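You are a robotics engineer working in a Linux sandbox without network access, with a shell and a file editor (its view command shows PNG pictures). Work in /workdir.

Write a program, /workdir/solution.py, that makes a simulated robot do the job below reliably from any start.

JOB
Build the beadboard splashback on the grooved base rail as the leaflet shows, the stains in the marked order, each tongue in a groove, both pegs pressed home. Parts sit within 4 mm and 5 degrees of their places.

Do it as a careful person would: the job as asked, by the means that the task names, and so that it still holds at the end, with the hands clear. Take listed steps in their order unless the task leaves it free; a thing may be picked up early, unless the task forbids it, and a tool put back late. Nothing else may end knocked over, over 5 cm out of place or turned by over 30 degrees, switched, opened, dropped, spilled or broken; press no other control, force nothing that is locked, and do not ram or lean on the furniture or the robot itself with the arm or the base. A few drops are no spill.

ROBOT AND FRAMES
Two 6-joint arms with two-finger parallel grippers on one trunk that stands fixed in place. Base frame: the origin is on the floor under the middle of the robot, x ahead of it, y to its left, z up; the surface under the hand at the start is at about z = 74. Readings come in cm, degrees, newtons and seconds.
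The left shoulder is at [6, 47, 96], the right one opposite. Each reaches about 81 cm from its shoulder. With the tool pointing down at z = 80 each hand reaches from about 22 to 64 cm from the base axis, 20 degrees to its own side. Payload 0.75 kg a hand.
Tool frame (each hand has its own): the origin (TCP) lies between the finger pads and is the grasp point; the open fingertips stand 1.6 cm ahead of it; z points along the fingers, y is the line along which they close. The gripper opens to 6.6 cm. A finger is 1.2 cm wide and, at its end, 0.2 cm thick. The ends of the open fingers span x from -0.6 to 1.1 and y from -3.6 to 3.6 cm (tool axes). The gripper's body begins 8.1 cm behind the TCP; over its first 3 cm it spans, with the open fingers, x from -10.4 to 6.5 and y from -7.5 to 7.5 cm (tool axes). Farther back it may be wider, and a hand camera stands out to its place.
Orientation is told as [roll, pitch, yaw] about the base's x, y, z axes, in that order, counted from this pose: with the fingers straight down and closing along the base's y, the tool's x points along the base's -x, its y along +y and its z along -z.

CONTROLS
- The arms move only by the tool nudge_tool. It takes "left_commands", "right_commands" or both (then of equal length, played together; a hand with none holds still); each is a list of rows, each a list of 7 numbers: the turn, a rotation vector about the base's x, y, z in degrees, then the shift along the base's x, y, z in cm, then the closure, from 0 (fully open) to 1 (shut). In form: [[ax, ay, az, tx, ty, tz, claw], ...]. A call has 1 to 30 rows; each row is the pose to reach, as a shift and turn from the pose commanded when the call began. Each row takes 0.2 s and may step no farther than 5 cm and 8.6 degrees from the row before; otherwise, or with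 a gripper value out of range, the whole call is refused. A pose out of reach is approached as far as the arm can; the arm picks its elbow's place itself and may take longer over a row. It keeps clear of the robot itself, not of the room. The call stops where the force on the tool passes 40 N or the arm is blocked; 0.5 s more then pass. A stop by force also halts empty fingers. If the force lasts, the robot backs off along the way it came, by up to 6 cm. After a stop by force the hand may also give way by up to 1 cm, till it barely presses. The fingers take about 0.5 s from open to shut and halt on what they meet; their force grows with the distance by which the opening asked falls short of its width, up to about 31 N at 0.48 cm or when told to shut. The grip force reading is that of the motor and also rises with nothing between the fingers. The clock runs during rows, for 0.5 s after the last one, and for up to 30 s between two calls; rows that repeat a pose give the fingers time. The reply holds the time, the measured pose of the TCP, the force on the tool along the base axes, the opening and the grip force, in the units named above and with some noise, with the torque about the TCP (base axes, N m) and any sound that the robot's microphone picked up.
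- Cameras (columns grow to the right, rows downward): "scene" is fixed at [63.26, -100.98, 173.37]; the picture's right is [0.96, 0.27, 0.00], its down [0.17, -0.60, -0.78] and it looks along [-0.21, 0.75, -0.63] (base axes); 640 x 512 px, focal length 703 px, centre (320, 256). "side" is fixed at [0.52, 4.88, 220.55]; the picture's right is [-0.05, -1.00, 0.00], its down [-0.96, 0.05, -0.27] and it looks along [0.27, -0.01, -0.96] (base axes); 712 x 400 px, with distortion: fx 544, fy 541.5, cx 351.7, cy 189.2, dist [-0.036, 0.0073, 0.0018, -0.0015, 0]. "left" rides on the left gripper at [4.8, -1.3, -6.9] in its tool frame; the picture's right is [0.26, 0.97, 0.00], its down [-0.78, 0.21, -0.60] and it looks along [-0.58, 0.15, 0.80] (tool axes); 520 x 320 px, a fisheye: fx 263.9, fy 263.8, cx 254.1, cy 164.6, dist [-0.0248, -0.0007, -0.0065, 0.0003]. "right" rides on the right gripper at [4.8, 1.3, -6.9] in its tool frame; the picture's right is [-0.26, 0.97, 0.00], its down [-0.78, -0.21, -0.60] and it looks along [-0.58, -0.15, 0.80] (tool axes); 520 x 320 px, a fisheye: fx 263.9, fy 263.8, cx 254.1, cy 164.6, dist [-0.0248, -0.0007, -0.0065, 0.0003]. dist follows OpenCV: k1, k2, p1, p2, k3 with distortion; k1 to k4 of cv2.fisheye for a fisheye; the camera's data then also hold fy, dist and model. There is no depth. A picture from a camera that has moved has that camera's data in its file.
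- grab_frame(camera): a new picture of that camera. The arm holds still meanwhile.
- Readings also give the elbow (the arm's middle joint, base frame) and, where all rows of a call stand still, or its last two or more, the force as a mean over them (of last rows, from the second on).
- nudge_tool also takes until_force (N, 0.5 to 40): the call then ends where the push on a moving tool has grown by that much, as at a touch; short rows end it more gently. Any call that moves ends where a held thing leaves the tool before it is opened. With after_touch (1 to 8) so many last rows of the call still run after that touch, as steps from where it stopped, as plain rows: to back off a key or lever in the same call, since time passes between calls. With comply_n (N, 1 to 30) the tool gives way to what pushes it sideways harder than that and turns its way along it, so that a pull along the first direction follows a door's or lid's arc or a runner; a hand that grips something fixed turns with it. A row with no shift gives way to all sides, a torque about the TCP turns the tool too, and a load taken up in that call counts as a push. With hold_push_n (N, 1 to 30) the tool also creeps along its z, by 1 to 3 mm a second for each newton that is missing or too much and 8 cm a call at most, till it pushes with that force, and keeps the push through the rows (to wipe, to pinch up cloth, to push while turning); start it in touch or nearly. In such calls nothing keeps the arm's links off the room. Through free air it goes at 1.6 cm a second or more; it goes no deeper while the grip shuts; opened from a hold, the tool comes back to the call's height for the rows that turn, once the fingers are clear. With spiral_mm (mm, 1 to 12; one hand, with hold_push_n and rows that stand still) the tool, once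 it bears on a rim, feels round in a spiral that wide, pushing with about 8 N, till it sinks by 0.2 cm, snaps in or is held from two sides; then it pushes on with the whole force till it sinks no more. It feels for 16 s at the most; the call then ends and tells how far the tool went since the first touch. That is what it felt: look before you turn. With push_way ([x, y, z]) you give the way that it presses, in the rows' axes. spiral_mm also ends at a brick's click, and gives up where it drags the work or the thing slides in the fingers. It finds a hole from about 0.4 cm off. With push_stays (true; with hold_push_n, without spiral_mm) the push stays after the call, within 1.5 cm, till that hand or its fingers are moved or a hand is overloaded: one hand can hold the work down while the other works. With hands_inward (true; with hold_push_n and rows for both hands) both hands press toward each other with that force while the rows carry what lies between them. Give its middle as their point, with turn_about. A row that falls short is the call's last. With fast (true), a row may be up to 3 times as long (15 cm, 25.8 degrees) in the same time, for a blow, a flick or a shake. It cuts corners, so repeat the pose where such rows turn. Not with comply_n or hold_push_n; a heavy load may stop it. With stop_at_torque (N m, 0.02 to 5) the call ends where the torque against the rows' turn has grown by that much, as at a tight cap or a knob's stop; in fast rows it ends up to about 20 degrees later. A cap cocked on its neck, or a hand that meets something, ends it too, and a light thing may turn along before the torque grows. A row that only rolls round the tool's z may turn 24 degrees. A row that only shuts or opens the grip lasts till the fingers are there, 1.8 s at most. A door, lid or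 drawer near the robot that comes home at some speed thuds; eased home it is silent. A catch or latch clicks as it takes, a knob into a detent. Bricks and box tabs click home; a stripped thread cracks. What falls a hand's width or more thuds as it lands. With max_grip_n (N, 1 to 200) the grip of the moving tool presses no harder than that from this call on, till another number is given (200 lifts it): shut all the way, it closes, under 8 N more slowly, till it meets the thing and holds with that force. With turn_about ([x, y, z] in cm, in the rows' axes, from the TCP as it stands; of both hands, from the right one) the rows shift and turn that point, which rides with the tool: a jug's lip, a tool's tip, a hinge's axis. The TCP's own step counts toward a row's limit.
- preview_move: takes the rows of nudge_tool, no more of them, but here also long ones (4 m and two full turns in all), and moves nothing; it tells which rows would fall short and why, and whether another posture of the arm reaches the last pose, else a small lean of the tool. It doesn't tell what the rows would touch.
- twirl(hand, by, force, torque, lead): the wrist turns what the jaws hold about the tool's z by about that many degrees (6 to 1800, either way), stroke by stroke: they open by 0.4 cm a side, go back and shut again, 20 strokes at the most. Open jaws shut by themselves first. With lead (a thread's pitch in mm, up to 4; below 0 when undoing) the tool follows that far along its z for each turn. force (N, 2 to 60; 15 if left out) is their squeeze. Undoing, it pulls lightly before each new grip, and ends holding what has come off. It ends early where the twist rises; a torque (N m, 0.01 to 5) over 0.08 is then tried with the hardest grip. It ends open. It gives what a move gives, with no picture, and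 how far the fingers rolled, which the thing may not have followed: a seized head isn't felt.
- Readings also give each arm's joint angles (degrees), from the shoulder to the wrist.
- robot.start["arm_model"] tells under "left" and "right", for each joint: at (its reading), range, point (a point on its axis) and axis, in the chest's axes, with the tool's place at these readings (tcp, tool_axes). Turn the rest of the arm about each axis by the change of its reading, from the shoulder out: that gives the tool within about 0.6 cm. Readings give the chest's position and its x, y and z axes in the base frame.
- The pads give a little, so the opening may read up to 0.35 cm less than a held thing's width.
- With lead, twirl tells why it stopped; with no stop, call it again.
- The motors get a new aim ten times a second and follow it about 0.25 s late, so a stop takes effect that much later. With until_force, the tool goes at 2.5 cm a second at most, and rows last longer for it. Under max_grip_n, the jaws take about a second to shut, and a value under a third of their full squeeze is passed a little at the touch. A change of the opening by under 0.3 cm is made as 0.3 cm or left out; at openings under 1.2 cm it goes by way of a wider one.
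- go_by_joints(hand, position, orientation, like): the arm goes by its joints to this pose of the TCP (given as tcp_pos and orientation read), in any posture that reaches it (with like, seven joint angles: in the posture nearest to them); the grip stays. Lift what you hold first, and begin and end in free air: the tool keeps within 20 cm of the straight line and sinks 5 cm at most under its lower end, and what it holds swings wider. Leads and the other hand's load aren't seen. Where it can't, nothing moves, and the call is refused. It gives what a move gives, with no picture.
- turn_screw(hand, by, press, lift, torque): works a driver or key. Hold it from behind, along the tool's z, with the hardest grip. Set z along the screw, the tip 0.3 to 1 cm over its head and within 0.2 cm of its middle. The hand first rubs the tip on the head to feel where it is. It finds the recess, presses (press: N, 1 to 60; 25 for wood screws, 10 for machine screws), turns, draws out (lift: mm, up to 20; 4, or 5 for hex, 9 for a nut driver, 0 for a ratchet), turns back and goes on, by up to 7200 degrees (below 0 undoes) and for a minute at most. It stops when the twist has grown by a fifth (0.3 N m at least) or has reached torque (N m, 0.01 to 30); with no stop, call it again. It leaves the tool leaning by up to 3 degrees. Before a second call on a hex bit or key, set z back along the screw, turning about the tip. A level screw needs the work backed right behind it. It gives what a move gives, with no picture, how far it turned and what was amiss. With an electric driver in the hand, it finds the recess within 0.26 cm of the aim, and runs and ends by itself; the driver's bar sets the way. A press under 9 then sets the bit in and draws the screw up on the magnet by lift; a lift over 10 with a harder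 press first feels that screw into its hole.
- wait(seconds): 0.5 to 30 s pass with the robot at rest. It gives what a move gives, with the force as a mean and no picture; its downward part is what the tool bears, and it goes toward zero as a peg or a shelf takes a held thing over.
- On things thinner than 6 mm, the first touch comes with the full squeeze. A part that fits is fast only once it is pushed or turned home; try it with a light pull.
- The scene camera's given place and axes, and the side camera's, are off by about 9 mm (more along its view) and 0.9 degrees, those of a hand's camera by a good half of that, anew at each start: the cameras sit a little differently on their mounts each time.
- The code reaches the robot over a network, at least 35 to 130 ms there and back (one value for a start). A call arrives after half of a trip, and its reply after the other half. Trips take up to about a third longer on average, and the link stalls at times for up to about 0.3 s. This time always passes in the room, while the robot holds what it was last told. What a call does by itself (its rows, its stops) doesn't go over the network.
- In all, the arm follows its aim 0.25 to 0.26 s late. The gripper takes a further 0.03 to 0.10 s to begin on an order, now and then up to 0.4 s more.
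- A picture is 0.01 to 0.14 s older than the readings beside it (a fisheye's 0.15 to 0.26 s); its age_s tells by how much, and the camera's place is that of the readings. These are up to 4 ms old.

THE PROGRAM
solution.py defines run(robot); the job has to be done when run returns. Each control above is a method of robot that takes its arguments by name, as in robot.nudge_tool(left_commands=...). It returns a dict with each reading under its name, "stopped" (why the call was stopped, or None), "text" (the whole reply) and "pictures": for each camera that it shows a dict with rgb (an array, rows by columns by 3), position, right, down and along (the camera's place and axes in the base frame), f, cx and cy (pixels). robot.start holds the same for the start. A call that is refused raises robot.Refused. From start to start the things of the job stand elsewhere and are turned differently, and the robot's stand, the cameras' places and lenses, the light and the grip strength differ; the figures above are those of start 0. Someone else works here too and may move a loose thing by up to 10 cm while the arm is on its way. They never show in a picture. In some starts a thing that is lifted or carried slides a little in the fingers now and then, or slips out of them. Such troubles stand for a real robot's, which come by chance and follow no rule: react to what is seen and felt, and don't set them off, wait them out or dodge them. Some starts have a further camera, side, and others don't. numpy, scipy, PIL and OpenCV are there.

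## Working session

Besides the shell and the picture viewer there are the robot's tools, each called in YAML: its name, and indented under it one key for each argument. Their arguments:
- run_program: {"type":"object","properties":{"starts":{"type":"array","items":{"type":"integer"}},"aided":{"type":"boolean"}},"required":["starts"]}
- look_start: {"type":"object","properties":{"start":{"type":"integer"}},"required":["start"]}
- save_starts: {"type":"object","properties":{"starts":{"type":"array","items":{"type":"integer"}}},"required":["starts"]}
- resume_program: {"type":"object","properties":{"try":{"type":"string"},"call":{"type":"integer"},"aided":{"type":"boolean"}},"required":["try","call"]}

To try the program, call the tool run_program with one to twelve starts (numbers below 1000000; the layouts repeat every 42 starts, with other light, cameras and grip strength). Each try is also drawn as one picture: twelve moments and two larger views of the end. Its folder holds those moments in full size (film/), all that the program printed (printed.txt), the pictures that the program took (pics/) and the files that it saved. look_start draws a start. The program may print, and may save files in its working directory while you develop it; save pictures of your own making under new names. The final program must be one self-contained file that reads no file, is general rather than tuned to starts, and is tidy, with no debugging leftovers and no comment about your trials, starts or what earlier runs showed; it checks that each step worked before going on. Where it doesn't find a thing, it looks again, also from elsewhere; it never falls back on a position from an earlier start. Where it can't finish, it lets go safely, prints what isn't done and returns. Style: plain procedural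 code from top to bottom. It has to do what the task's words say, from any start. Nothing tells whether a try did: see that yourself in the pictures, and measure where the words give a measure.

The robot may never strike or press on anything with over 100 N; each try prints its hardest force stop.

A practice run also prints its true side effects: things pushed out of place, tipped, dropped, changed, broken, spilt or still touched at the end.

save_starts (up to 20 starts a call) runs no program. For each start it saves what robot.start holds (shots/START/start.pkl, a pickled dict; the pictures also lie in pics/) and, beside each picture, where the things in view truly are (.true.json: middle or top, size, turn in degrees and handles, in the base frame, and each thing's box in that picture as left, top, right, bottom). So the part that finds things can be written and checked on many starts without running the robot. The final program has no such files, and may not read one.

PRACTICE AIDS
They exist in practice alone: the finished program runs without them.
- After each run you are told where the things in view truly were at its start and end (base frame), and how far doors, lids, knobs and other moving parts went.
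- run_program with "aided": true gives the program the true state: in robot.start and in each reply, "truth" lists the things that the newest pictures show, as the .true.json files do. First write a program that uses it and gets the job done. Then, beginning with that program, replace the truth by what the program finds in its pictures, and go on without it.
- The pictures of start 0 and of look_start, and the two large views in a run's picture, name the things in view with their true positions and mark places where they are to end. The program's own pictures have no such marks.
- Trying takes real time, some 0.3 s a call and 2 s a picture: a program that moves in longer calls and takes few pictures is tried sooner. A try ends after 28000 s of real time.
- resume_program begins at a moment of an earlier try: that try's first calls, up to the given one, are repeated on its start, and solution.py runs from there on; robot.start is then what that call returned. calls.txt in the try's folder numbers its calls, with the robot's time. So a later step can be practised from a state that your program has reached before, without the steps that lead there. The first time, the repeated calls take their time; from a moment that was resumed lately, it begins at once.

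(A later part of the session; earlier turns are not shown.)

run_program:
  starts: [44,50,94,66,83,59,74,67]

```text
start 44: the program ran to its end; ended at 2274 s after 938 calls; force stops 0; side effects: none; picture: runs/025_start44/film.png
truly, at the start (base frame, cm): bare pine board middle [56.6, 23.1, 82.5], turned -90.0 degrees; honey pine board middle [39.8, -45.5, 82.5], turned -90.0 degrees; bare pine board middle [62.2, -45.5, 82.5], turned -90.0 degrees; honey pine board middle [39.8, 25.5, 82.5], turned -90.0 degrees; walnut pine board middle [51.0, 25.5, 82.5], turned -90.0 degrees; walnut pine board middle [56.6, -47.9, 82.5], turned -90.0 degrees; honey pine board middle [45.4, -47.9, 82.5], turned -90.0 degrees; bare pine board middle [45.4, 23.1, 82.5], turned -90.0 degrees; honey pine board middle [62.2, 25.5, 82.5], turned -90.0 degrees; bare pine board middle [51.0, -45.5, 82.5], turned -90.0 degrees; tongued post middle [37.7, 8.5, 75.3], turned 167.0 degrees; grooved post middle [42.8, -29.7, 75.3], turned -1.0 degrees; cap rail middle [49.5, -8.5, 75.1], turned -92.0 degrees; locking peg middle [64.2, -15.7, 74.8], turned -143.0 degrees; locking peg middle [55.6, -16.2, 74.8], turned -18.0 degrees
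truly, at the end (base frame, cm): bare pine board middle [59.5, -0.2, 84.6], turned -90.0 degrees; honey pine board middle [59.5, -4.6, 84.6], turned -90.0 degrees; bare pine board middle [59.5, -31.0, 84.6], turned -90.0 degrees; honey pine board middle [59.5, 4.2, 84.6], turned -90.0 degrees; walnut pine board middle [59.5, -9.0, 84.6], turned -90.0 degrees; walnut pine board middle [59.5, -13.4, 84.6], turned -90.0 degrees; honey pine board middle [59.5, -17.8, 84.6], turned -90.0 degrees; bare pine board middle [59.5, 8.6, 84.6], turned -90.0 degrees; honey pine board middle [59.5, -26.6, 84.6], turned -90.0 degrees; bare pine board middle [59.5, -22.2, 84.6], turned -90.0 degrees; tongued post middle [59.5, 12.7, 83.8], turned -90.0 degrees; grooved post middle [59.5, -34.9, 83.8], turned -90.0 degrees; cap rail middle [59.5, -11.0, 92.7], turned -90.0 degrees; locking peg middle [59.5, 12.9, 93.3], turned -24.0 degrees; locking peg middle [59.6, -34.9, 93.1], turned -142.0 degrees
The splashback is built.
['353s the arm did not get where it was sent', '523s the fingers missed the peg', '1939s a peg does not go home', '2003s a peg does not go home', '2064s a peg does not go home', '2129s a peg does not go home']

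start 50: the program ran to its end; ended at 2351 s after 1030 calls; force stops 1, the hardest at 40 N; side effects: none; picture: runs/025_start50/film.png
truly, at the start (base frame, cm): bare pine board middle [51.6, 38.1, 82.5], turned -90.0 degrees; honey pine board middle [34.8, -30.5, 82.5], turned -90.0 degrees; bare pine board middle [57.2, -30.5, 82.5], turned -90.0 degrees; honey pine board middle [34.8, 40.5, 82.5], turned -90.0 degrees; walnut pine board middle [46.0, 40.5, 82.5], turned -90.0 degrees; walnut pine board middle [51.6, -32.9, 82.5], turned -90.0 degrees; honey pine board middle [40.4, -32.9, 82.5], turned -90.0 degrees; bare pine board middle [40.4, 38.1, 82.5], turned -90.0 degrees; honey pine board middle [57.2, 40.5, 82.5], turned -90.0 degrees; bare pine board middle [46.0, -30.5, 82.5], turned -90.0 degrees; tongued post middle [31.2, 20.1, 75.3], turned -173.0 degrees; grooved post middle [34.2, -11.2, 75.3], turned 9.0 degrees; cap rail middle [43.1, 2.6, 75.1], turned -86.0 degrees; locking peg middle [67.6, 8.7, 74.8], turned 178.0 degrees; locking peg middle [58.2, 0.9, 74.8], turned 124.0 degrees
truly, at the end (base frame, cm): bare pine board middle [54.5, 16.1, 84.6], turned -90.0 degrees; honey pine board middle [54.5, 11.6, 84.6], turned -90.0 degrees; bare pine board middle [54.5, -15.0, 84.6], turned -90.0 degrees; honey pine board middle [54.5, 20.5, 84.6], turned -90.0 degrees; walnut pine board middle [54.5, 7.2, 84.6], turned -90.0 degrees; walnut pine board middle [54.5, 2.8, 84.6], turned -90.0 degrees; honey pine board middle [54.5, -1.7, 84.6], turned -90.0 degrees; bare pine board middle [54.5, 24.9, 84.6], turned -90.0 degrees; honey pine board middle [54.5, -10.5, 84.6], turned -90.0 degrees; bare pine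 board middle [54.5, -6.1, 84.6], turned -90.0 degrees; tongued post middle [47.4, 31.4, 77.2], turned -26.0 degrees; grooved post middle [54.5, -19.9, 83.8], turned -90.0 degrees; cap rail middle [62.3, 19.6, 77.0], turned -72.0 degrees; locking peg middle [55.5, 42.0, 80.8], turned 24.0 degrees; locking peg middle [37.8, -4.2, 74.8], turned 8.0 degrees
Not done: left peg, right peg (the peg is nowhere to be seen).
['1478s the board does not go in', '1527s the board does not go in', '1816s the peg misses its hole', '1825s the peg slipped out of the fingers', '1903s the peg is nowhere to be seen', '1970s the peg is nowhere to be seen', '2036s the peg is nowhere to be seen', '2107s the peg is nowhere to be seen', '2141s the peg is no longer where it was', '2209s the peg is nowhere to be seen', '2278s the peg is nowhere to be seen', '2345s the peg is nowhere to be seen']

start 94: the program ran to its end; ended at 2299 s after 995 calls; force stops 0; side effects: none; picture: runs/025_start94/film.png
truly, at the start (base frame, cm): bare pine board middle [51.6, 23.1, 82.5], turned -90.0 degrees; honey pine board middle [34.8, -45.5, 82.5], turned -90.0 degrees; bare pine board middle [57.2, -45.5, 82.5], turned -90.0 degrees; honey pine board middle [34.8, 25.5, 82.5], turned -90.0 degrees; walnut pine board middle [46.0, 25.5, 82.5], turned -90.0 degrees; walnut pine board middle [51.6, -47.9, 82.5], turned -90.0 degrees; honey pine board middle [40.4, -47.9, 82.5], turned -90.0 degrees; bare pine board middle [40.4, 23.1, 82.5], turned -90.0 degrees; honey pine board middle [57.2, 25.5, 82.5], turned -90.0 degrees; bare pine board middle [46.0, -45.5, 82.5], turned -90.0 degrees; tongued post middle [32.1, 5.0, 75.3], turned 176.0 degrees; grooved post middle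 [35.0, -25.6, 75.3], turned 5.0 degrees; cap rail middle [44.0, -12.9, 75.1], turned -86.0 degrees; locking peg middle [63.4, -5.3, 74.8], turned -38.0 degrees; locking peg middle [35.8, -40.1, 74.8], turned -171.0 degrees
truly, at the end (base frame, cm): bare pine board middle [54.5, -0.1, 84.6], turned -90.0 degrees; honey pine board middle [54.5, -4.5, 84.6], turned -90.0 degrees; bare pine board middle [54.5, -30.9, 84.6], turned -90.0 degrees; honey pine board middle [54.5, 4.3, 84.6], turned -90.0 degrees; walnut pine board middle [54.5, -8.9, 84.6], turned -90.0 degrees; walnut pine board middle [54.5, -13.3, 84.6], turned -90.0 degrees; honey pine board middle [54.5, -17.7, 84.6], turned -90.0 degrees; bare pine board middle [54.5, 8.7, 84.6], turned -90.0 degrees; honey pine board middle [54.5, -26.5, 84.6], turned -90.0 degrees; bare pine board middle [54.5, -22.1, 84.6], turned -90.0 degrees; tongued post middle [54.5, 12.7, 83.8], turned -90.0 degrees; grooved post middle [54.6, -34.8, 83.8], turned -90.0 degrees; cap rail middle [54.5, -11.0, 92.7], turned -90.0 degrees; locking peg middle [54.5, 13.0, 93.1], turned 168.0 degrees; locking peg middle [54.6, -34.8, 93.1], turned -60.0 degrees
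The splashback is built.
['234s the board does not go in', '314s the board does not go in', '381s the board does not go in', '460s the board does not go in', '540s the board does not go in', '2073s the peg is no longer where it was']

start 66: the program ran to its end; ended at 2804 s after 1204 calls; force stops 1, the hardest at 40 N; side effects: none; picture: runs/025_start66/film.png
truly, at the start (base frame, cm): bare pine board middle [56.6, 38.1, 82.5], turned -90.0 degrees; honey pine board middle [39.8, -30.5, 82.5], turned -90.0 degrees; bare pine board middle [62.2, -30.5, 82.5], turned -90.0 degrees; honey pine board middle [39.8, 40.5, 82.5], turned -90.0 degrees; walnut pine board middle [51.0, 40.5, 82.5], turned -90.0 degrees; walnut pine board middle [56.6, -32.9, 82.5], turned -90.0 degrees; honey pine board middle [45.4, -32.9, 82.5], turned -90.0 degrees; bare pine board middle [45.4, 38.1, 82.5], turned -90.0 degrees; honey pine board middle [62.2, 40.5, 82.5], turned -90.0 degrees; bare pine board middle [51.0, -30.5, 82.5], turned -90.0 degrees; tongued post middle [36.7, 21.1, 75.3], turned -180.0 degrees; grooved post middle [36.7, -15.1, 75.3], turned -14.0 degrees; cap rail middle [46.9, 5.6, 75.1], turned -94.0 degrees; locking peg middle [67.0, 16.1, 74.8], turned -107.0 degrees; locking peg middle [53.3, -12.9, 74.8], turned 177.0 degrees
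truly, at the end (base frame, cm): bare pine board middle [59.5, 14.9, 84.6], turned -90.0 degrees; honey pine board middle [59.5, 10.5, 84.6], turned -90.0 degrees; bare pine board middle [59.5, -15.9, 84.6], turned -90.0 degrees; honey pine board middle [59.5, 19.3, 84.6], turned -90.0 degrees; walnut pine board middle [59.5, 6.1, 84.6], turned -90.0 degrees; walnut pine board middle [59.5, 1.7, 84.6], turned -90.0 degrees; honey pine board middle [59.5, -2.7, 84.6], turned -90.0 degrees; bare pine board middle [59.5, 23.7, 84.6], turned -90.0 degrees; honey pine board middle [59.5, -11.5, 84.6], turned -90.0 degrees; bare pine board middle [59.5, -7.1, 84.6], turned -90.0 degrees; tongued post middle [59.5, 27.7, 83.8], turned -90.0 degrees; grooved post middle [59.5, -19.9, 83.8], turned -90.0 degrees; cap rail middle [59.5, 4.1, 92.7], turned -90.0 degrees; locking peg middle [37.5, 28.0, 75.9], turned -45.0 degrees; locking peg middle [40.7, -22.7, 74.8], turned 10.0 degrees
Not done: left peg, right peg (the peg is nowhere to be seen).
['90s the fingers missed the peg', '269s the arm did not get where it was sent', '327s the peg is nowhere to be seen', '687s the peg is nowhere to be seen', '763s the fingers missed the peg', '1546s the arm did not get where it was sent', '2149s the peg misses its hole', '2191s the peg misses its hole', '2281s the peg is nowhere to be seen', '2355s the peg is nowhere to be seen', '2428s the peg is nowhere to be seen', '2501s the peg is nowhere to be seen', '2576s the peg is nowhere to be seen',

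start 83: the program ran to its end; ended at 1618 s after 661 calls; force stops 1, the hardest at 42 N; side effects: none; picture: runs/025_start83/film.png
truly, at the start (base frame, cm): bare pine board middle [46.6, 43.1, 82.5], turned -90.0 degrees; honey pine board middle [29.8, -25.5, 82.5], turned -90.0 degrees; bare pine board middle [52.2, -25.5, 82.5], turned -90.0 degrees; honey pine board middle [29.8, 45.5, 82.5], turned -90.0 degrees; walnut pine board middle [41.0, 45.5, 82.5], turned -90.0 degrees; walnut pine board middle [46.6, -27.9, 82.5], turned -90.0 degrees; honey pine board middle [35.4, -27.9, 82.5], turned -90.0 degrees; bare pine board middle [35.4, 43.1, 82.5], turned -90.0 degrees; honey pine board middle [52.2, 45.5, 82.5], turned -90.0 degrees; bare pine board middle [41.0, -25.5, 82.5], turned -90.0 degrees; tongued post middle [31.5, 27.9, 75.3], turned -153.0 degrees; grooved post middle [35.4, -8.9, 75.3], turned -12.0 degrees; cap rail middle [61.6, 22.2, 75.1], turned 86.0 degrees; locking peg middle [41.2, 33.8, 74.8], turned 120.0 degrees; locking peg middle [54.6, 17.5, 74.8], turned 17.0 degrees
truly, at the end (base frame, cm): bare pine board middle [49.5, 19.8, 84.6], turned -90.0 degrees; honey pine board middle [49.5, 15.4, 84.6], turned -90.0 degrees; bare pine board middle [49.5, -11.0, 84.6], turned -90.0 degrees; honey pine board middle [49.5, 24.2, 84.6], turned -90.0 degrees; walnut pine board middle [49.5, 11.0, 84.6], turned -90.0 degrees; walnut pine board middle [49.5, 6.6, 84.6], turned -90.0 degrees; honey pine board middle [49.5, 2.2, 84.6], turned -90.0 degrees; bare pine board middle [49.5, 28.6, 84.6], turned -90.0 degrees; honey pine board middle [49.5, -6.6, 84.6], turned -90.0 degrees; bare pine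 board middle [49.5, -2.2, 84.6], turned -90.0 degrees; tongued post middle [49.5, 32.7, 83.8], turned -90.0 degrees; grooved post middle [49.5, -14.8, 83.8], turned -90.0 degrees; cap rail middle [49.5, 9.0, 92.7], turned 90.0 degrees; locking peg middle [49.5, 32.9, 93.1], turned 8.0 degrees; locking peg middle [49.5, -14.8, 93.1], turned 135.0 degrees
The splashback is built.
['1263s the peg misses its hole', '1297s the peg misses its hole', '1325s the peg is no longer where it was', '1483s the peg misses its hole']

start 59: the program ran to its end; ended at 1477 s after 627 calls; force stops 0; side effects: none; picture: runs/025_start59/film.png
truly, at the start (base frame, cm): bare pine board middle [51.6, 38.1, 82.5], turned -90.0 degrees; honey pine board middle [34.8, -30.5, 82.5], turned -90.0 degrees; bare pine board middle [57.2, -30.5, 82.5], turned -90.0 degrees; honey pine board middle [34.8, 40.5, 82.5], turned -90.0 degrees; walnut pine board middle [46.0, 40.5, 82.5], turned -90.0 degrees; walnut pine board middle [51.6, -32.9, 82.5], turned -90.0 degrees; honey pine board middle [40.4, -32.9, 82.5], turned -90.0 degrees; bare pine board middle [40.4, 38.1, 82.5], turned -90.0 degrees; honey pine board middle [57.2, 40.5, 82.5], turned -90.0 degrees; bare pine board middle [46.0, -30.5, 82.5], turned -90.0 degrees; tongued post middle [31.5, 19.6, 75.3], turned 177.0 degrees; grooved post middle [33.6, -11.5, 75.3], turned 4.0 degrees; cap rail middle [40.3, 6.0, 75.1], turned -88.0 degrees; locking peg middle [29.3, 34.4, 74.8], turned 165.0 degrees; leaflet middle [75.7, 12.9, 87.3], turned -78.0 degrees
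truly, at the end (base frame, cm): bare pine board middle [54.5, 14.9, 84.6], turned -90.0 degrees; honey pine board middle [54.5, 10.5, 84.6], turned -90.0 degrees; bare pine board middle [54.5, -15.9, 84.6], turned -90.0 degrees; honey pine board middle [54.5, 19.3, 84.6], turned -90.0 degrees; walnut pine board middle [54.5, 6.1, 84.6], turned -90.0 degrees; walnut pine board middle [54.5, 1.7, 84.6], turned -90.0 degrees; honey pine board middle [54.5, -2.7, 84.6], turned -90.0 degrees; bare pine board middle [54.5, 23.7, 84.6], turned -90.0 degrees; honey pine board middle [54.5, -11.5, 84.6], turned -90.0 degrees; bare pine board middle [54.5, -7.1, 84.6], turned -90.0 degrees; tongued post middle [54.5, 27.7, 83.8], turned -90.0 degrees; grooved post middle [54.5, -19.9, 83.8], turned -90.0 degrees; cap rail middle [54.5, 4.0, 92.7], turned -90.0 degrees; locking peg middle [54.6, -19.9, 93.1], turned 173.0 degrees; locking peg middle [54.5, 28.0, 93.1], turned -140.0 degrees
The splashback is built.
[]

start 74: the program ran to its end; ended at 2025 s after 814 calls; force stops 8, the hardest at 56 N; side effects: none; picture: runs/025_start74/film.png
truly, at the start (base frame, cm): bare pine board middle [56.6, 43.1, 82.5], turned -90.0 degrees; honey pine board middle [39.8, -25.5, 82.5], turned -90.0 degrees; bare pine board middle [62.2, -25.5, 82.5], turned -90.0 degrees; honey pine board middle [39.8, 45.5, 82.5], turned -90.0 degrees; walnut pine board middle [51.0, 45.5, 82.5], turned -90.0 degrees; walnut pine board middle [56.6, -27.9, 82.5], turned -90.0 degrees; honey pine board middle [45.4, -27.9, 82.5], turned -90.0 degrees; bare pine board middle [45.4, 43.1, 82.5], turned -90.0 degrees; honey pine board middle [62.2, 45.5, 82.5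], turned -90.0 degrees; bare pine board middle [51.0, -25.5, 82.5], turned -90.0 degrees; tongued post middle [37.5, 28.5, 75.3], turned -175.0 degrees; grooved post middle [35.0, -6.0, 75.3], turned -1.0 degrees; cap rail middle [48.6, 7.8, 75.1], turned 97.0 degrees; locking peg middle [68.4, 27.9, 74.8], turned 117.0 degrees; locking peg middle [34.1, 11.9, 74.8], turned 176.0 degrees
truly, at the end (base frame, cm): bare pine board middle [59.5, 19.9, 84.6], turned -90.0 degrees; honey pine board middle [59.5, 15.5, 84.6], turned -90.0 degrees; bare pine board middle [59.5, -10.9, 84.6], turned -90.0 degrees; honey pine board middle [59.5, 24.3, 84.6], turned -90.0 degrees; walnut pine board middle [59.5, 11.1, 84.6], turned -90.0 degrees; walnut pine board middle [59.5, 6.7, 84.6], turned -90.0 degrees; honey pine board middle [59.5, 2.3, 84.6], turned -90.0 degrees; bare pine board middle [59.5, 28.7, 84.6], turned -90.0 degrees; honey pine board middle [59.5, -6.5, 84.6], turned -90.0 degrees; bare pine board middle [59.5, -2.1, 84.6], turned -90.0 degrees; tongued post middle [59.5, 32.7, 83.8], turned -90.0 degrees; grooved post middle [59.5, -14.8, 83.8], turned -90.0 degrees; cap rail middle [59.5, 9.1, 92.7], turned 90.0 degrees; locking peg middle [59.5, 33.0, 93.1], turned -136.0 degrees; locking peg middle [59.6, -14.8, 93.2], turned -169.0 degrees
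The splashback is built.
['838s the arm did not get where it was sent', '953s row 1 steps farther than a row can; nothing moved', '976s row 1 steps farther than a row can; nothing moved', '1004s row 1 steps farther than a row can; nothing moved', '1025s row 1 steps farther than a row can; nothing moved', '1047s row 1 steps farther than a row can; nothing moved', '1709s the peg misses its hole', '1784s the peg misses its hole', '1850s the peg misses its hole']

start 67: the program crashed; ended at 314 s after 131 calls; force stops 0; side effects: none; picture: runs/025_start67/film.png
truly, at the start (base frame, cm): bare pine board middle [51.6, 23.1, 82.5], turned -90.0 degrees; honey pine board middle [34.8, -45.5, 82.5], turned -90.0 degrees; bare pine board middle [57.2, -45.5, 82.5], turned -90.0 degrees; honey pine board middle [34.8, 25.5, 82.5], turned -90.0 degrees; walnut pine board middle [46.0, 25.5, 82.5], turned -90.0 degrees; walnut pine board middle [51.6, -47.9, 82.5], turned -90.0 degrees; honey pine board middle [40.4, -47.9, 82.5], turned -90.0 degrees; bare pine board middle [40.4, 23.1, 82.5], turned -90.0 degrees; honey pine board middle [57.2, 25.5, 82.5], turned -90.0 degrees; bare pine board middle [46.0, -45.5, 82.5], turned -90.0 degrees; tongued post middle [30.8, 7.1, 75.3], turned 176.0 degrees; grooved post middle [34.1, -27.4, 75.3], turned 3.0 degrees; cap rail middle [42.0, -10.2, 75.1], turned -89.0 degrees; locking peg middle [58.8, -14.5, 74.8], turned 123.0 degrees; locking peg middle [60.7, -2.8, 74.8], turned -170.0 degrees
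truly, at the end (base frame, cm): bare pine board middle [51.6, 23.1, 82.5], turned -90.0 degrees; honey pine board middle [34.8, -45.5, 82.5], turned -90.0 degrees; bare pine board middle [57.2, -45.5, 82.5], turned -90.0 degrees; honey pine board middle [34.7, 25.6, 82.5], turned -90.0 degrees; walnut pine board middle [46.0, 25.5, 82.5], turned -90.0 degrees; walnut pine board middle [51.6, -47.9, 82.5], turned -90.0 degrees; honey pine board middle [40.4, -47.9, 82.5], turned -90.0 degrees; bare pine board middle [40.4, 23.1, 82.5], turned -90.0 degrees; honey pine board middle [57.2, 25.5, 82.5], turned -90.0 degrees; bare pine board middle [46.0, -45.5, 82.5], turned -90.0 degrees; tongued post middle [30.8, 7.1, 75.3], turned 176.0 degrees; grooved post middle [34.1, -27.4, 75.3], turned 3.0 degrees; cap rail middle [42.0, -10.2, 75.1], turned -89.0 degrees; locking peg middle [58.8, -14.5, 74.8], turned 123.0 degrees; locking peg middle [67.4, -8.9, 74.8], turned -152.0 degrees
['288s the fingers missed the peg', '314s min() iterable argument is empty']
Traceback (most recent call last):
  File "solution.py", line 2349, in run
    try: _run(Spy(robot))
         ~~~~^^^^^^^^^^^^
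  File "solution.py", line 2196, in run
    build(open_steps)
    ~~~~~^^^^^^^^^^^^
  File "solution.py", line 2162, in build
    attempt(ready_peg, peg)
    ~~~~~~~^^^^^^^^^^^^^^^^
  File "solution.py", line 2300, in attempt
    try: return _att(action,thing,*d)
                ~~~~^^^^^^^^^^^^^^^^^
  File "solution.py", line 2102, in attempt
    return action(thing, *details)
  File "solution.py", line 2149, in ready_peg
    attempt(sweep_peg, board, peg)
    ~~~~~~~^^^^^^^^^^^^^^^^^^^^^^^
  File "solution.py", line 2300, in attempt
    try: return _att(action,thing,*d)
                ~~~~^^^^^^^^^^^^^^^^^
  File "solution.py", line 2102, in attempt
    return action(thing, *details)
  File "solution.py", line 2289, in g
    try: return f(*a,**k)
                ~^^^^^^^^
  File "solution.py", line 1975, in sweep_peg
    arm, way = fetch(board, make_plan(board, *sweeps_for(peg)))
                                              ~~~~~~~~~~^^^^^
  File "solution.py", line 1967, in sweeps_for
    return [ways[k] for k in best], np.array(costs)[best] - min(costs)
                                                            ~~~^^^^^^^
ValueError: min() iterable argument is empty
```

```bash
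cd /workdir; ls; ls runs | tail -12; wc -l src/*.py; ls dev
```

```text
__pycache__
dev
pics
runs
shots
solution.py
src
start0
v
023_start43
023_start48
023_start52
024_start48
025_start44
025_start50
025_start59
025_start66
025_start67
025_start74
025_start83
025_start94
    85 src/p1_geometry.py
    94 src/p2_arms.py
    95 src/p3_things.py
   218 src/p4_vision.py
   154 src/p5_calib.py
   233 src/p6_motion.py
   137 src/p7_look.py
   194 src/p8_find.py
   170 src/p9_plan.py
   168 src/pa_handle.py
   464 src/pb_fit.py
   188 src/pc_main.py
  2200 total
ba1.py
ba1_init.pkl
ba2.pkl
ba2.py
cal.pkl
common.py
ed.py
exp1.py
exp10.py
exp11.py
exp2.py
exp3.py
exp4.py
exp5.py
exp6.py
exp7.py
exp8.py
exp9.py
fing.pkl
fing.py
full.py
hooks.py
kin0.py
lag.pkl
lib0.py
lib1.py
mk.sh
mock.py
mockall.sh
res.py
sheet.py
t1.py
t10.py
t11.py
t12.py
t13.py
t14.py
t15.py
t16.py
t17.py
t18.py
t19.py
t2.py
t20.py
t21.py
t22.py
t23.py
t24.py
t25.py
t26.py
t27.py
t28.py
t29.py
t3.py
t30.py
t31.py
t32.py
t33.py
t34.py
t4.py
t5.py
t6.py
t7.py
t8.py
t9.py
trk0.py
v.py
vis0.py
x.py
```

```bash
cd /workdir; cat src/p1_geometry.py src/p2_arms.py src/p3_things.py
```

```text
"""Builds the beadboard splashback with two arms. Lengths are in cm, angles in radians."""
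import time
from types import SimpleNamespace as Record

import cv2
import numpy as np
from numpy.linalg import inv, norm
from scipy.optimize import linear_sum_assignment
from scipy.spatial.transform import Rotation

DEG = np.pi / 180
TABLE = 74.0
UP = np.array([0.0, 0.0, 1.0])

state = Record()


class GiveUp(Exception):
    """Raised with the reason why the job cannot be finished."""


# ---------------------------------------------------------------- poses

def pose(turn=None, at=(0, 0, 0)):
    T = np.eye(4)
    T[:3, 3] = at
    if turn is not None:
        T[:3, :3] = turn
    return T


def shift(x=0.0, y=0.0, z=0.0):
    return pose(at=(x, y, z))


def spin(axis, angle):
    """Turn about a coordinate axis; takes an array of angles too."""
    angle = np.asarray(angle, float)
    T = np.broadcast_to(np.eye(4), angle.shape + (4, 4)).copy()
    i, j = (axis + 1) % 3, (axis + 2) % 3
    T[..., i, i] = T[..., j, j] = np.cos(angle)
    T[..., j, i] = np.sin(angle)
    T[..., i, j] = -T[..., j, i]
    return T


def twist(v):
    """Pose from a shift and a rotation vector."""
    return pose(Rotation.from_rotvec(v[3:]).as_matrix(), v[:3])


def untwist(T):
    return np.r_[T[:3, 3], Rotation.from_matrix(T[:3, :3]).as_rotvec()]


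def gap(A, B):
    """Shift and rotation vector from pose B to pose A, in the base's axes."""
    return np.r_[A[:3, 3] - B[:3, 3], Rotation.from_matrix(A[:3, :3] @ B[:3, :3].T).as_rotvec()]


def nudged(T, v):
    """Pose T shifted and turned about its own origin, in the base's axes."""
    return pose(Rotation.from_rotvec(v[3:]).as_matrix() @ T[:3, :3], T[:3, 3] + v[:3])


def apply(T, points):
    return np.asarray(points, float) @ np.swapaxes(T[..., :3, :3], -1, -2) + (
        T[:3, 3] if T.ndim == 2 else T[..., None, :3, 3])


def unit(v):
    return v / (norm(v, axis=-1, keepdims=True) + 1e-12)


def grid(*axes):
    return np.stack(np.meshgrid(*axes, indexing="ij"), -1).reshape(-1, len(axes)).astype(float)


def between(A, B, step=1.0, turn=4 * DEG):
    """Poses on the straight line from A to B, both included."""
    v = gap(B, A)
    n = int(max(1, np.ceil(norm(v[:3]) / step), np.ceil(norm(v[3:]) / turn)))
    return np.array([nudged(A, v * k / n) for k in range(n + 1)])


# ---------------------------------------------------------------- arms

REAL_JOINTS = [0, 1, 3, 4, 5, 6]
JOINT_LOW = np.array([-120, -70, 24, -160, 14, -168]) * DEG
JOINT_HIGH = np.array([120, 68, 165, 160, 118, 168]) * DEG
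SAG = np.array([0, -0.15, -0.17, -0.55, -0.45, 0])
FRICTION = np.array([0.25, 0.2, 0.45, 0.12, 0.12, 0.28])
OPENING = 6.6


def make_arm(start, name):
    model = start["arm_model"][name]
    points = np.array(model["point"]) + start["chest position"]
    side = 1 if name == "left" else -1
    upper = points[3] - points[1]
    arm = Record(name=name, side=side, shoulder=points[1], signs=np.array([-side, 1, 1, -side, 1, -side]),
                 upper=norm(upper), fore=norm(points[5] - points[3]),
                 crank=np.arctan2(norm(upper[:2]), upper[2]) - model["at"][1] * DEG,
                 hand=norm(np.add(model["tcp"], start["chest position"]) - points[5]),
                 opening=OPENING, held=None, grip=None, slack=np.zeros(6))
    take_reading(arm, start)
    arm.aim, arm.command = arm.joints, arm.joints + lag(arm, arm.joints, arm.slack)
    return arm


def take_reading(arm, reply):
    turn = Rotation.from_euler("xyz", reply[arm.name + "_orientation"], degrees=True).as_matrix()
    rough = np.array(reply[arm.name + "_joint angles"])[REAL_JOINTS] * DEG * arm.signs
    tool = pose(turn @ np.diag([-1.0, 1.0, -1.0]), reply[arm.name + "_tcp_pos"])
    J = jacobian(arm, rough)
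    weights = np.r_[1, 1, 1, 20, 20, 20][:, None] ** 2
    arm.joints = rough + np.linalg.solve(J.T @ (weights * J) + 20 * np.eye(6),
                                         J.T @ (weights[:, 0] * gap(tool, links(arm, rough)[-1])))
    arm.width = reply[arm.name + "_width"]
    arm.wrench = np.r_[reply[arm.name + "_contact_force"], np.multiply(reply[arm.name + "_moment"], 100)]


def links(arm, u):
    """Frames at the six joints and the tool, for joint angles u (an array of them too)."""
    waist = shift(*arm.shoulder) @ spin(2, u[..., 0])
    upper = waist @ spin(1, u[..., 1])
    fore = upper @ shift(arm.upper * np.sin(arm.crank), 0, arm.upper * np.cos(arm.crank)) @ spin(1, u[..., 2])
    roll = fore @ shift(z=arm.fore) @ spin(2, u[..., 3])
    wrist = roll @ spin(1, u[..., 4])
    flange = wrist @ spin(2, u[..., 5])
    return waist, upper, fore, roll, wrist, flange, flange @ shift(z=arm.hand)


def jacobian(arm, u):
    frames = links(arm, u)
    axes = np.stack([F[..., :3, k] for F, k in zip(frames, (2, 1, 1, 2, 1, 2))], -2)
    origins = np.stack([F[..., :3, 3] for F in frames[:6]], -2)
    return np.swapaxes(np.concatenate([np.cross(axes, frames[6][..., None, :3, 3] - origins), axes], -1), -1, -2)


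def joints_for(arm, T):
    """Joint angles that put the tool at T (an array of poses too); NaN where there are none."""
    w = T[..., :3, 3] - arm.hand * T[..., :3, 2] - arm.shoulder
    cosine = ((w ** 2).sum(-1) - arm.upper ** 2 - arm.fore ** 2) / (2 * arm.upper * arm.fore)
    bend = np.arccos(np.where(abs(cosine) < 1, cosine, np.nan))
    waist = np.arctan2(w[..., 1], w[..., 0])
    lift = (np.arctan2(norm(w[..., :2], axis=-1), w[..., 2]) - arm.crank
            - np.arctan2(arm.fore * np.sin(bend), arm.upper + arm.fore * np.cos(bend)))
    elbow = bend + arm.crank
    W = np.swapaxes(spin(2, waist) @ spin(1, lift + elbow), -1, -2) @ T
    return np.stack([waist, lift, elbow, np.arctan2(W[..., 1, 2], W[..., 0, 2]),
                     np.arccos(np.clip(W[..., 2, 2], -1, 1)), np.arctan2(W[..., 2, 1], -W[..., 2, 0])], -1)


def strain(u):
    """Near zero in the middle of the joints' ranges, growing toward their ends, infinite beyond them."""
    spare = np.nan_to_num(np.minimum(u - JOINT_LOW, JOINT_HIGH - u), nan=-1)
    return np.where(spare.min(-1) > 0, np.exp(-abs(spare) / (10 * DEG)).sum(-1), np.inf)


def gravity_torque(arm, u, load=0.0):
    """Torque of the arm's weight about each joint, in N m."""
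    frames = links(arm, u)
    masses = ((1, (2, 0, 20), 0.8), (2, (0, 0, 17), 0.73), (4, (0, 0, 4), 0.12),
              (5, (-1.5, 0, 10), 0.65), (6, (0, 0, 0), load))
    torque = np.zeros(u.shape)
    for link, centre, mass in masses:
        at = frames[link][..., :3, :3] @ np.array(centre, float) + frames[link][..., :3, 3]
        for j, k in list(enumerate((2, 1, 1, 2, 1, 2)))[:link + 1]:
            torque[..., j] -= 0.0981 * mass * np.cross(frames[j][..., :3, k], at - frames[j][..., :3, 3])[..., 2]
    return torque


def lag(arm, u, slack):
    """How far the command must lead the joints; slack (-1 to 1) tells which way each joint last moved."""
    torque = gravity_torque(arm, u)
    return (SAG * torque + slack * (FRICTION + [0, 0.075, 0, 0, 0, 0] * abs(torque))) * DEG


# ---------------------------------------------------------------- things
# The panel's frame: origin under the middle of the rail, x the way the panel grows (left to right),
# y away from the robot, z up. A part's own frame lies like the panel's when the part is in its place.

RAIL_TOP = 4.3
SLOT_FLOOR = 2.6
CAP_TOP = 19.8
POST_X = 23.9
POST_Z = 9.75
PITCH = 4.4
BOARD_COUNT = 10
RACK_SLOTS = [(x + 2.4 * (i % 2), -19.7 + 5.6 * i) for x in (-36.5, 34.5) for i in range(5)]


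def rectangle(x0, x1, y0, y1):
    return [(x0, y0), (x1, y0), (x1, y1), (x0, y1)]


def circle(radius):
    return [(radius * np.cos(a), radius * np.sin(a)) for a in np.arange(16) * np.pi / 8]


def make_shape(prisms, boxes, spacing=0.35):
    """Samples along the edges of upright prisms (point, direction, two face normals), and solid boxes."""
    samples = []
    for profile, low, high in prisms:
        corners = np.c_[np.array(profile, float), np.zeros(len(profile))]
        sides = np.roll(corners, -1, 0) - corners
        normals = unit(np.cross(sides, UP))
        for k, corner in enumerate(corners):
            edges = [(corner + low * UP, sides[k], normals[k], -UP), (corner + high * UP, sides[k], normals[k], UP)]
            if np.cross(sides[k - 1], sides[k])[2] > 0:
                edges.append((corner + low * UP, (high - low) * UP, normals[k - 1], normals[k]))
            for start, run, first, second in edges:
                n = max(1, round(norm(run) / spacing))
                samples += [(start + run * (i + 0.5) / n, run / n, first, second) for i in range(n)]
    boxes = np.array(boxes, float).reshape(-1, 3, 2).transpose(0, 2, 1)
    skin = [grid(*[np.linspace(a, b, 2 + int((b - a) / 1.1)) for a, b in box.T]) for box in boxes]
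    return Record(samples=np.array(samples), boxes=boxes, skin=np.concatenate(skin))


def block_shape(boxes, spacing=0.35):
    return make_shape([(rectangle(*b[:4]), b[4], b[5]) for b in boxes], boxes, spacing)


POST_BOXES = [(-1.8, 1.8, -1.3, 1.3, -5.35, 7.85), (-1.22, 1.22, -0.55, 0.55, -8.85, -5.35),
              (-1.2, 1.2, -0.6, 0.6, 7.85, 8.85)]
BOARD_HALF = [(-1.9, -0.24), (-2.4, -0.24), (-2.4, -0.6), (1.5, -0.6), (1.95, -0.38), (1.95, -0.2), (2.4, -0.19)]
SHAPES = {
    "fixture": block_shape([(-26.5, 26.5, -2.2, 2.2, 0, RAIL_TOP), (-39.9, -30.7, -21.7, 4.7, 0, 3),
                            (31.1, 40.3, -21.7, 4.7, 0, 3), (-4.2, 4.2, -22.4, -19.6, 0, 2.8)], 0.6),
    "board": make_shape([(BOARD_HALF + [(x, -y) for x, y in BOARD_HALF[::-1]], -8, 8)],
                        [(-2.4, 1.6, -0.6, 0.6, -8, 8), (1.6, 2.4, -0.19, 0.19, -8, 8)]),
    "tongued post": block_shape(POST_BOXES + [(1.8, 2.2, -0.19, 0.19, -5.35, 7.85)]),
    "grooved post": block_shape(POST_BOXES),
    "cap": block_shape([(-26.5, 26.5, -1.8, 1.8, -1.1, 1.1)], 0.5),
    "leaflet": block_shape([(-21, 21, 0, 0.4, 0, 30.4)], 0.8),
    "panel": block_shape([(-26.5, 26.5, -1.8, 1.8, 0, CAP_TOP)], 5),
    "peg": make_shape([(circle(0.8), 0.7, 1.9), (circle(0.35), -1.8, 0.7)],
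                      [(-0.56, 0.56, -0.56, 0.56, 0.7, 1.9), (-0.25, 0.25, -0.25, 0.25, -1.9, 0.7)], 0.2),
}


def add_thing(kind, T, where):
    """Enters a thing in the picture of the world; where is "fixed", "rack", "table", "hand", "panel" or "lost"."""
    thing = Record(kind=kind, shape=SHAPES[kind], T=T, where=where, stain=None, stayed=False)
    state.things.append(thing)
    return thing


def obstacles(*but):
    return [thing for thing in state.things if thing.where != "lost" and not any(thing is exempt for exempt in but)]


def lost_things():
    return [thing for thing in state.things if thing.where == "lost"]


def things_of(kind):
    return [thing for thing in state.things if thing.kind == kind]


def in_panel(x, y=0.0, z=0.0):
    return state.fixture.T @ shift(x, y, z)


def free_slots():
    slots = [in_panel(x, y, 8.5) for x, y in RACK_SLOTS]
    return [T for T in slots if not any(t.where == "rack" and norm((t.T - T)[:3, 3]) < 2 for t in state.things)]


def board_x(index):
    return 1.8 - POST_X + 2.4 + PITCH * index
```

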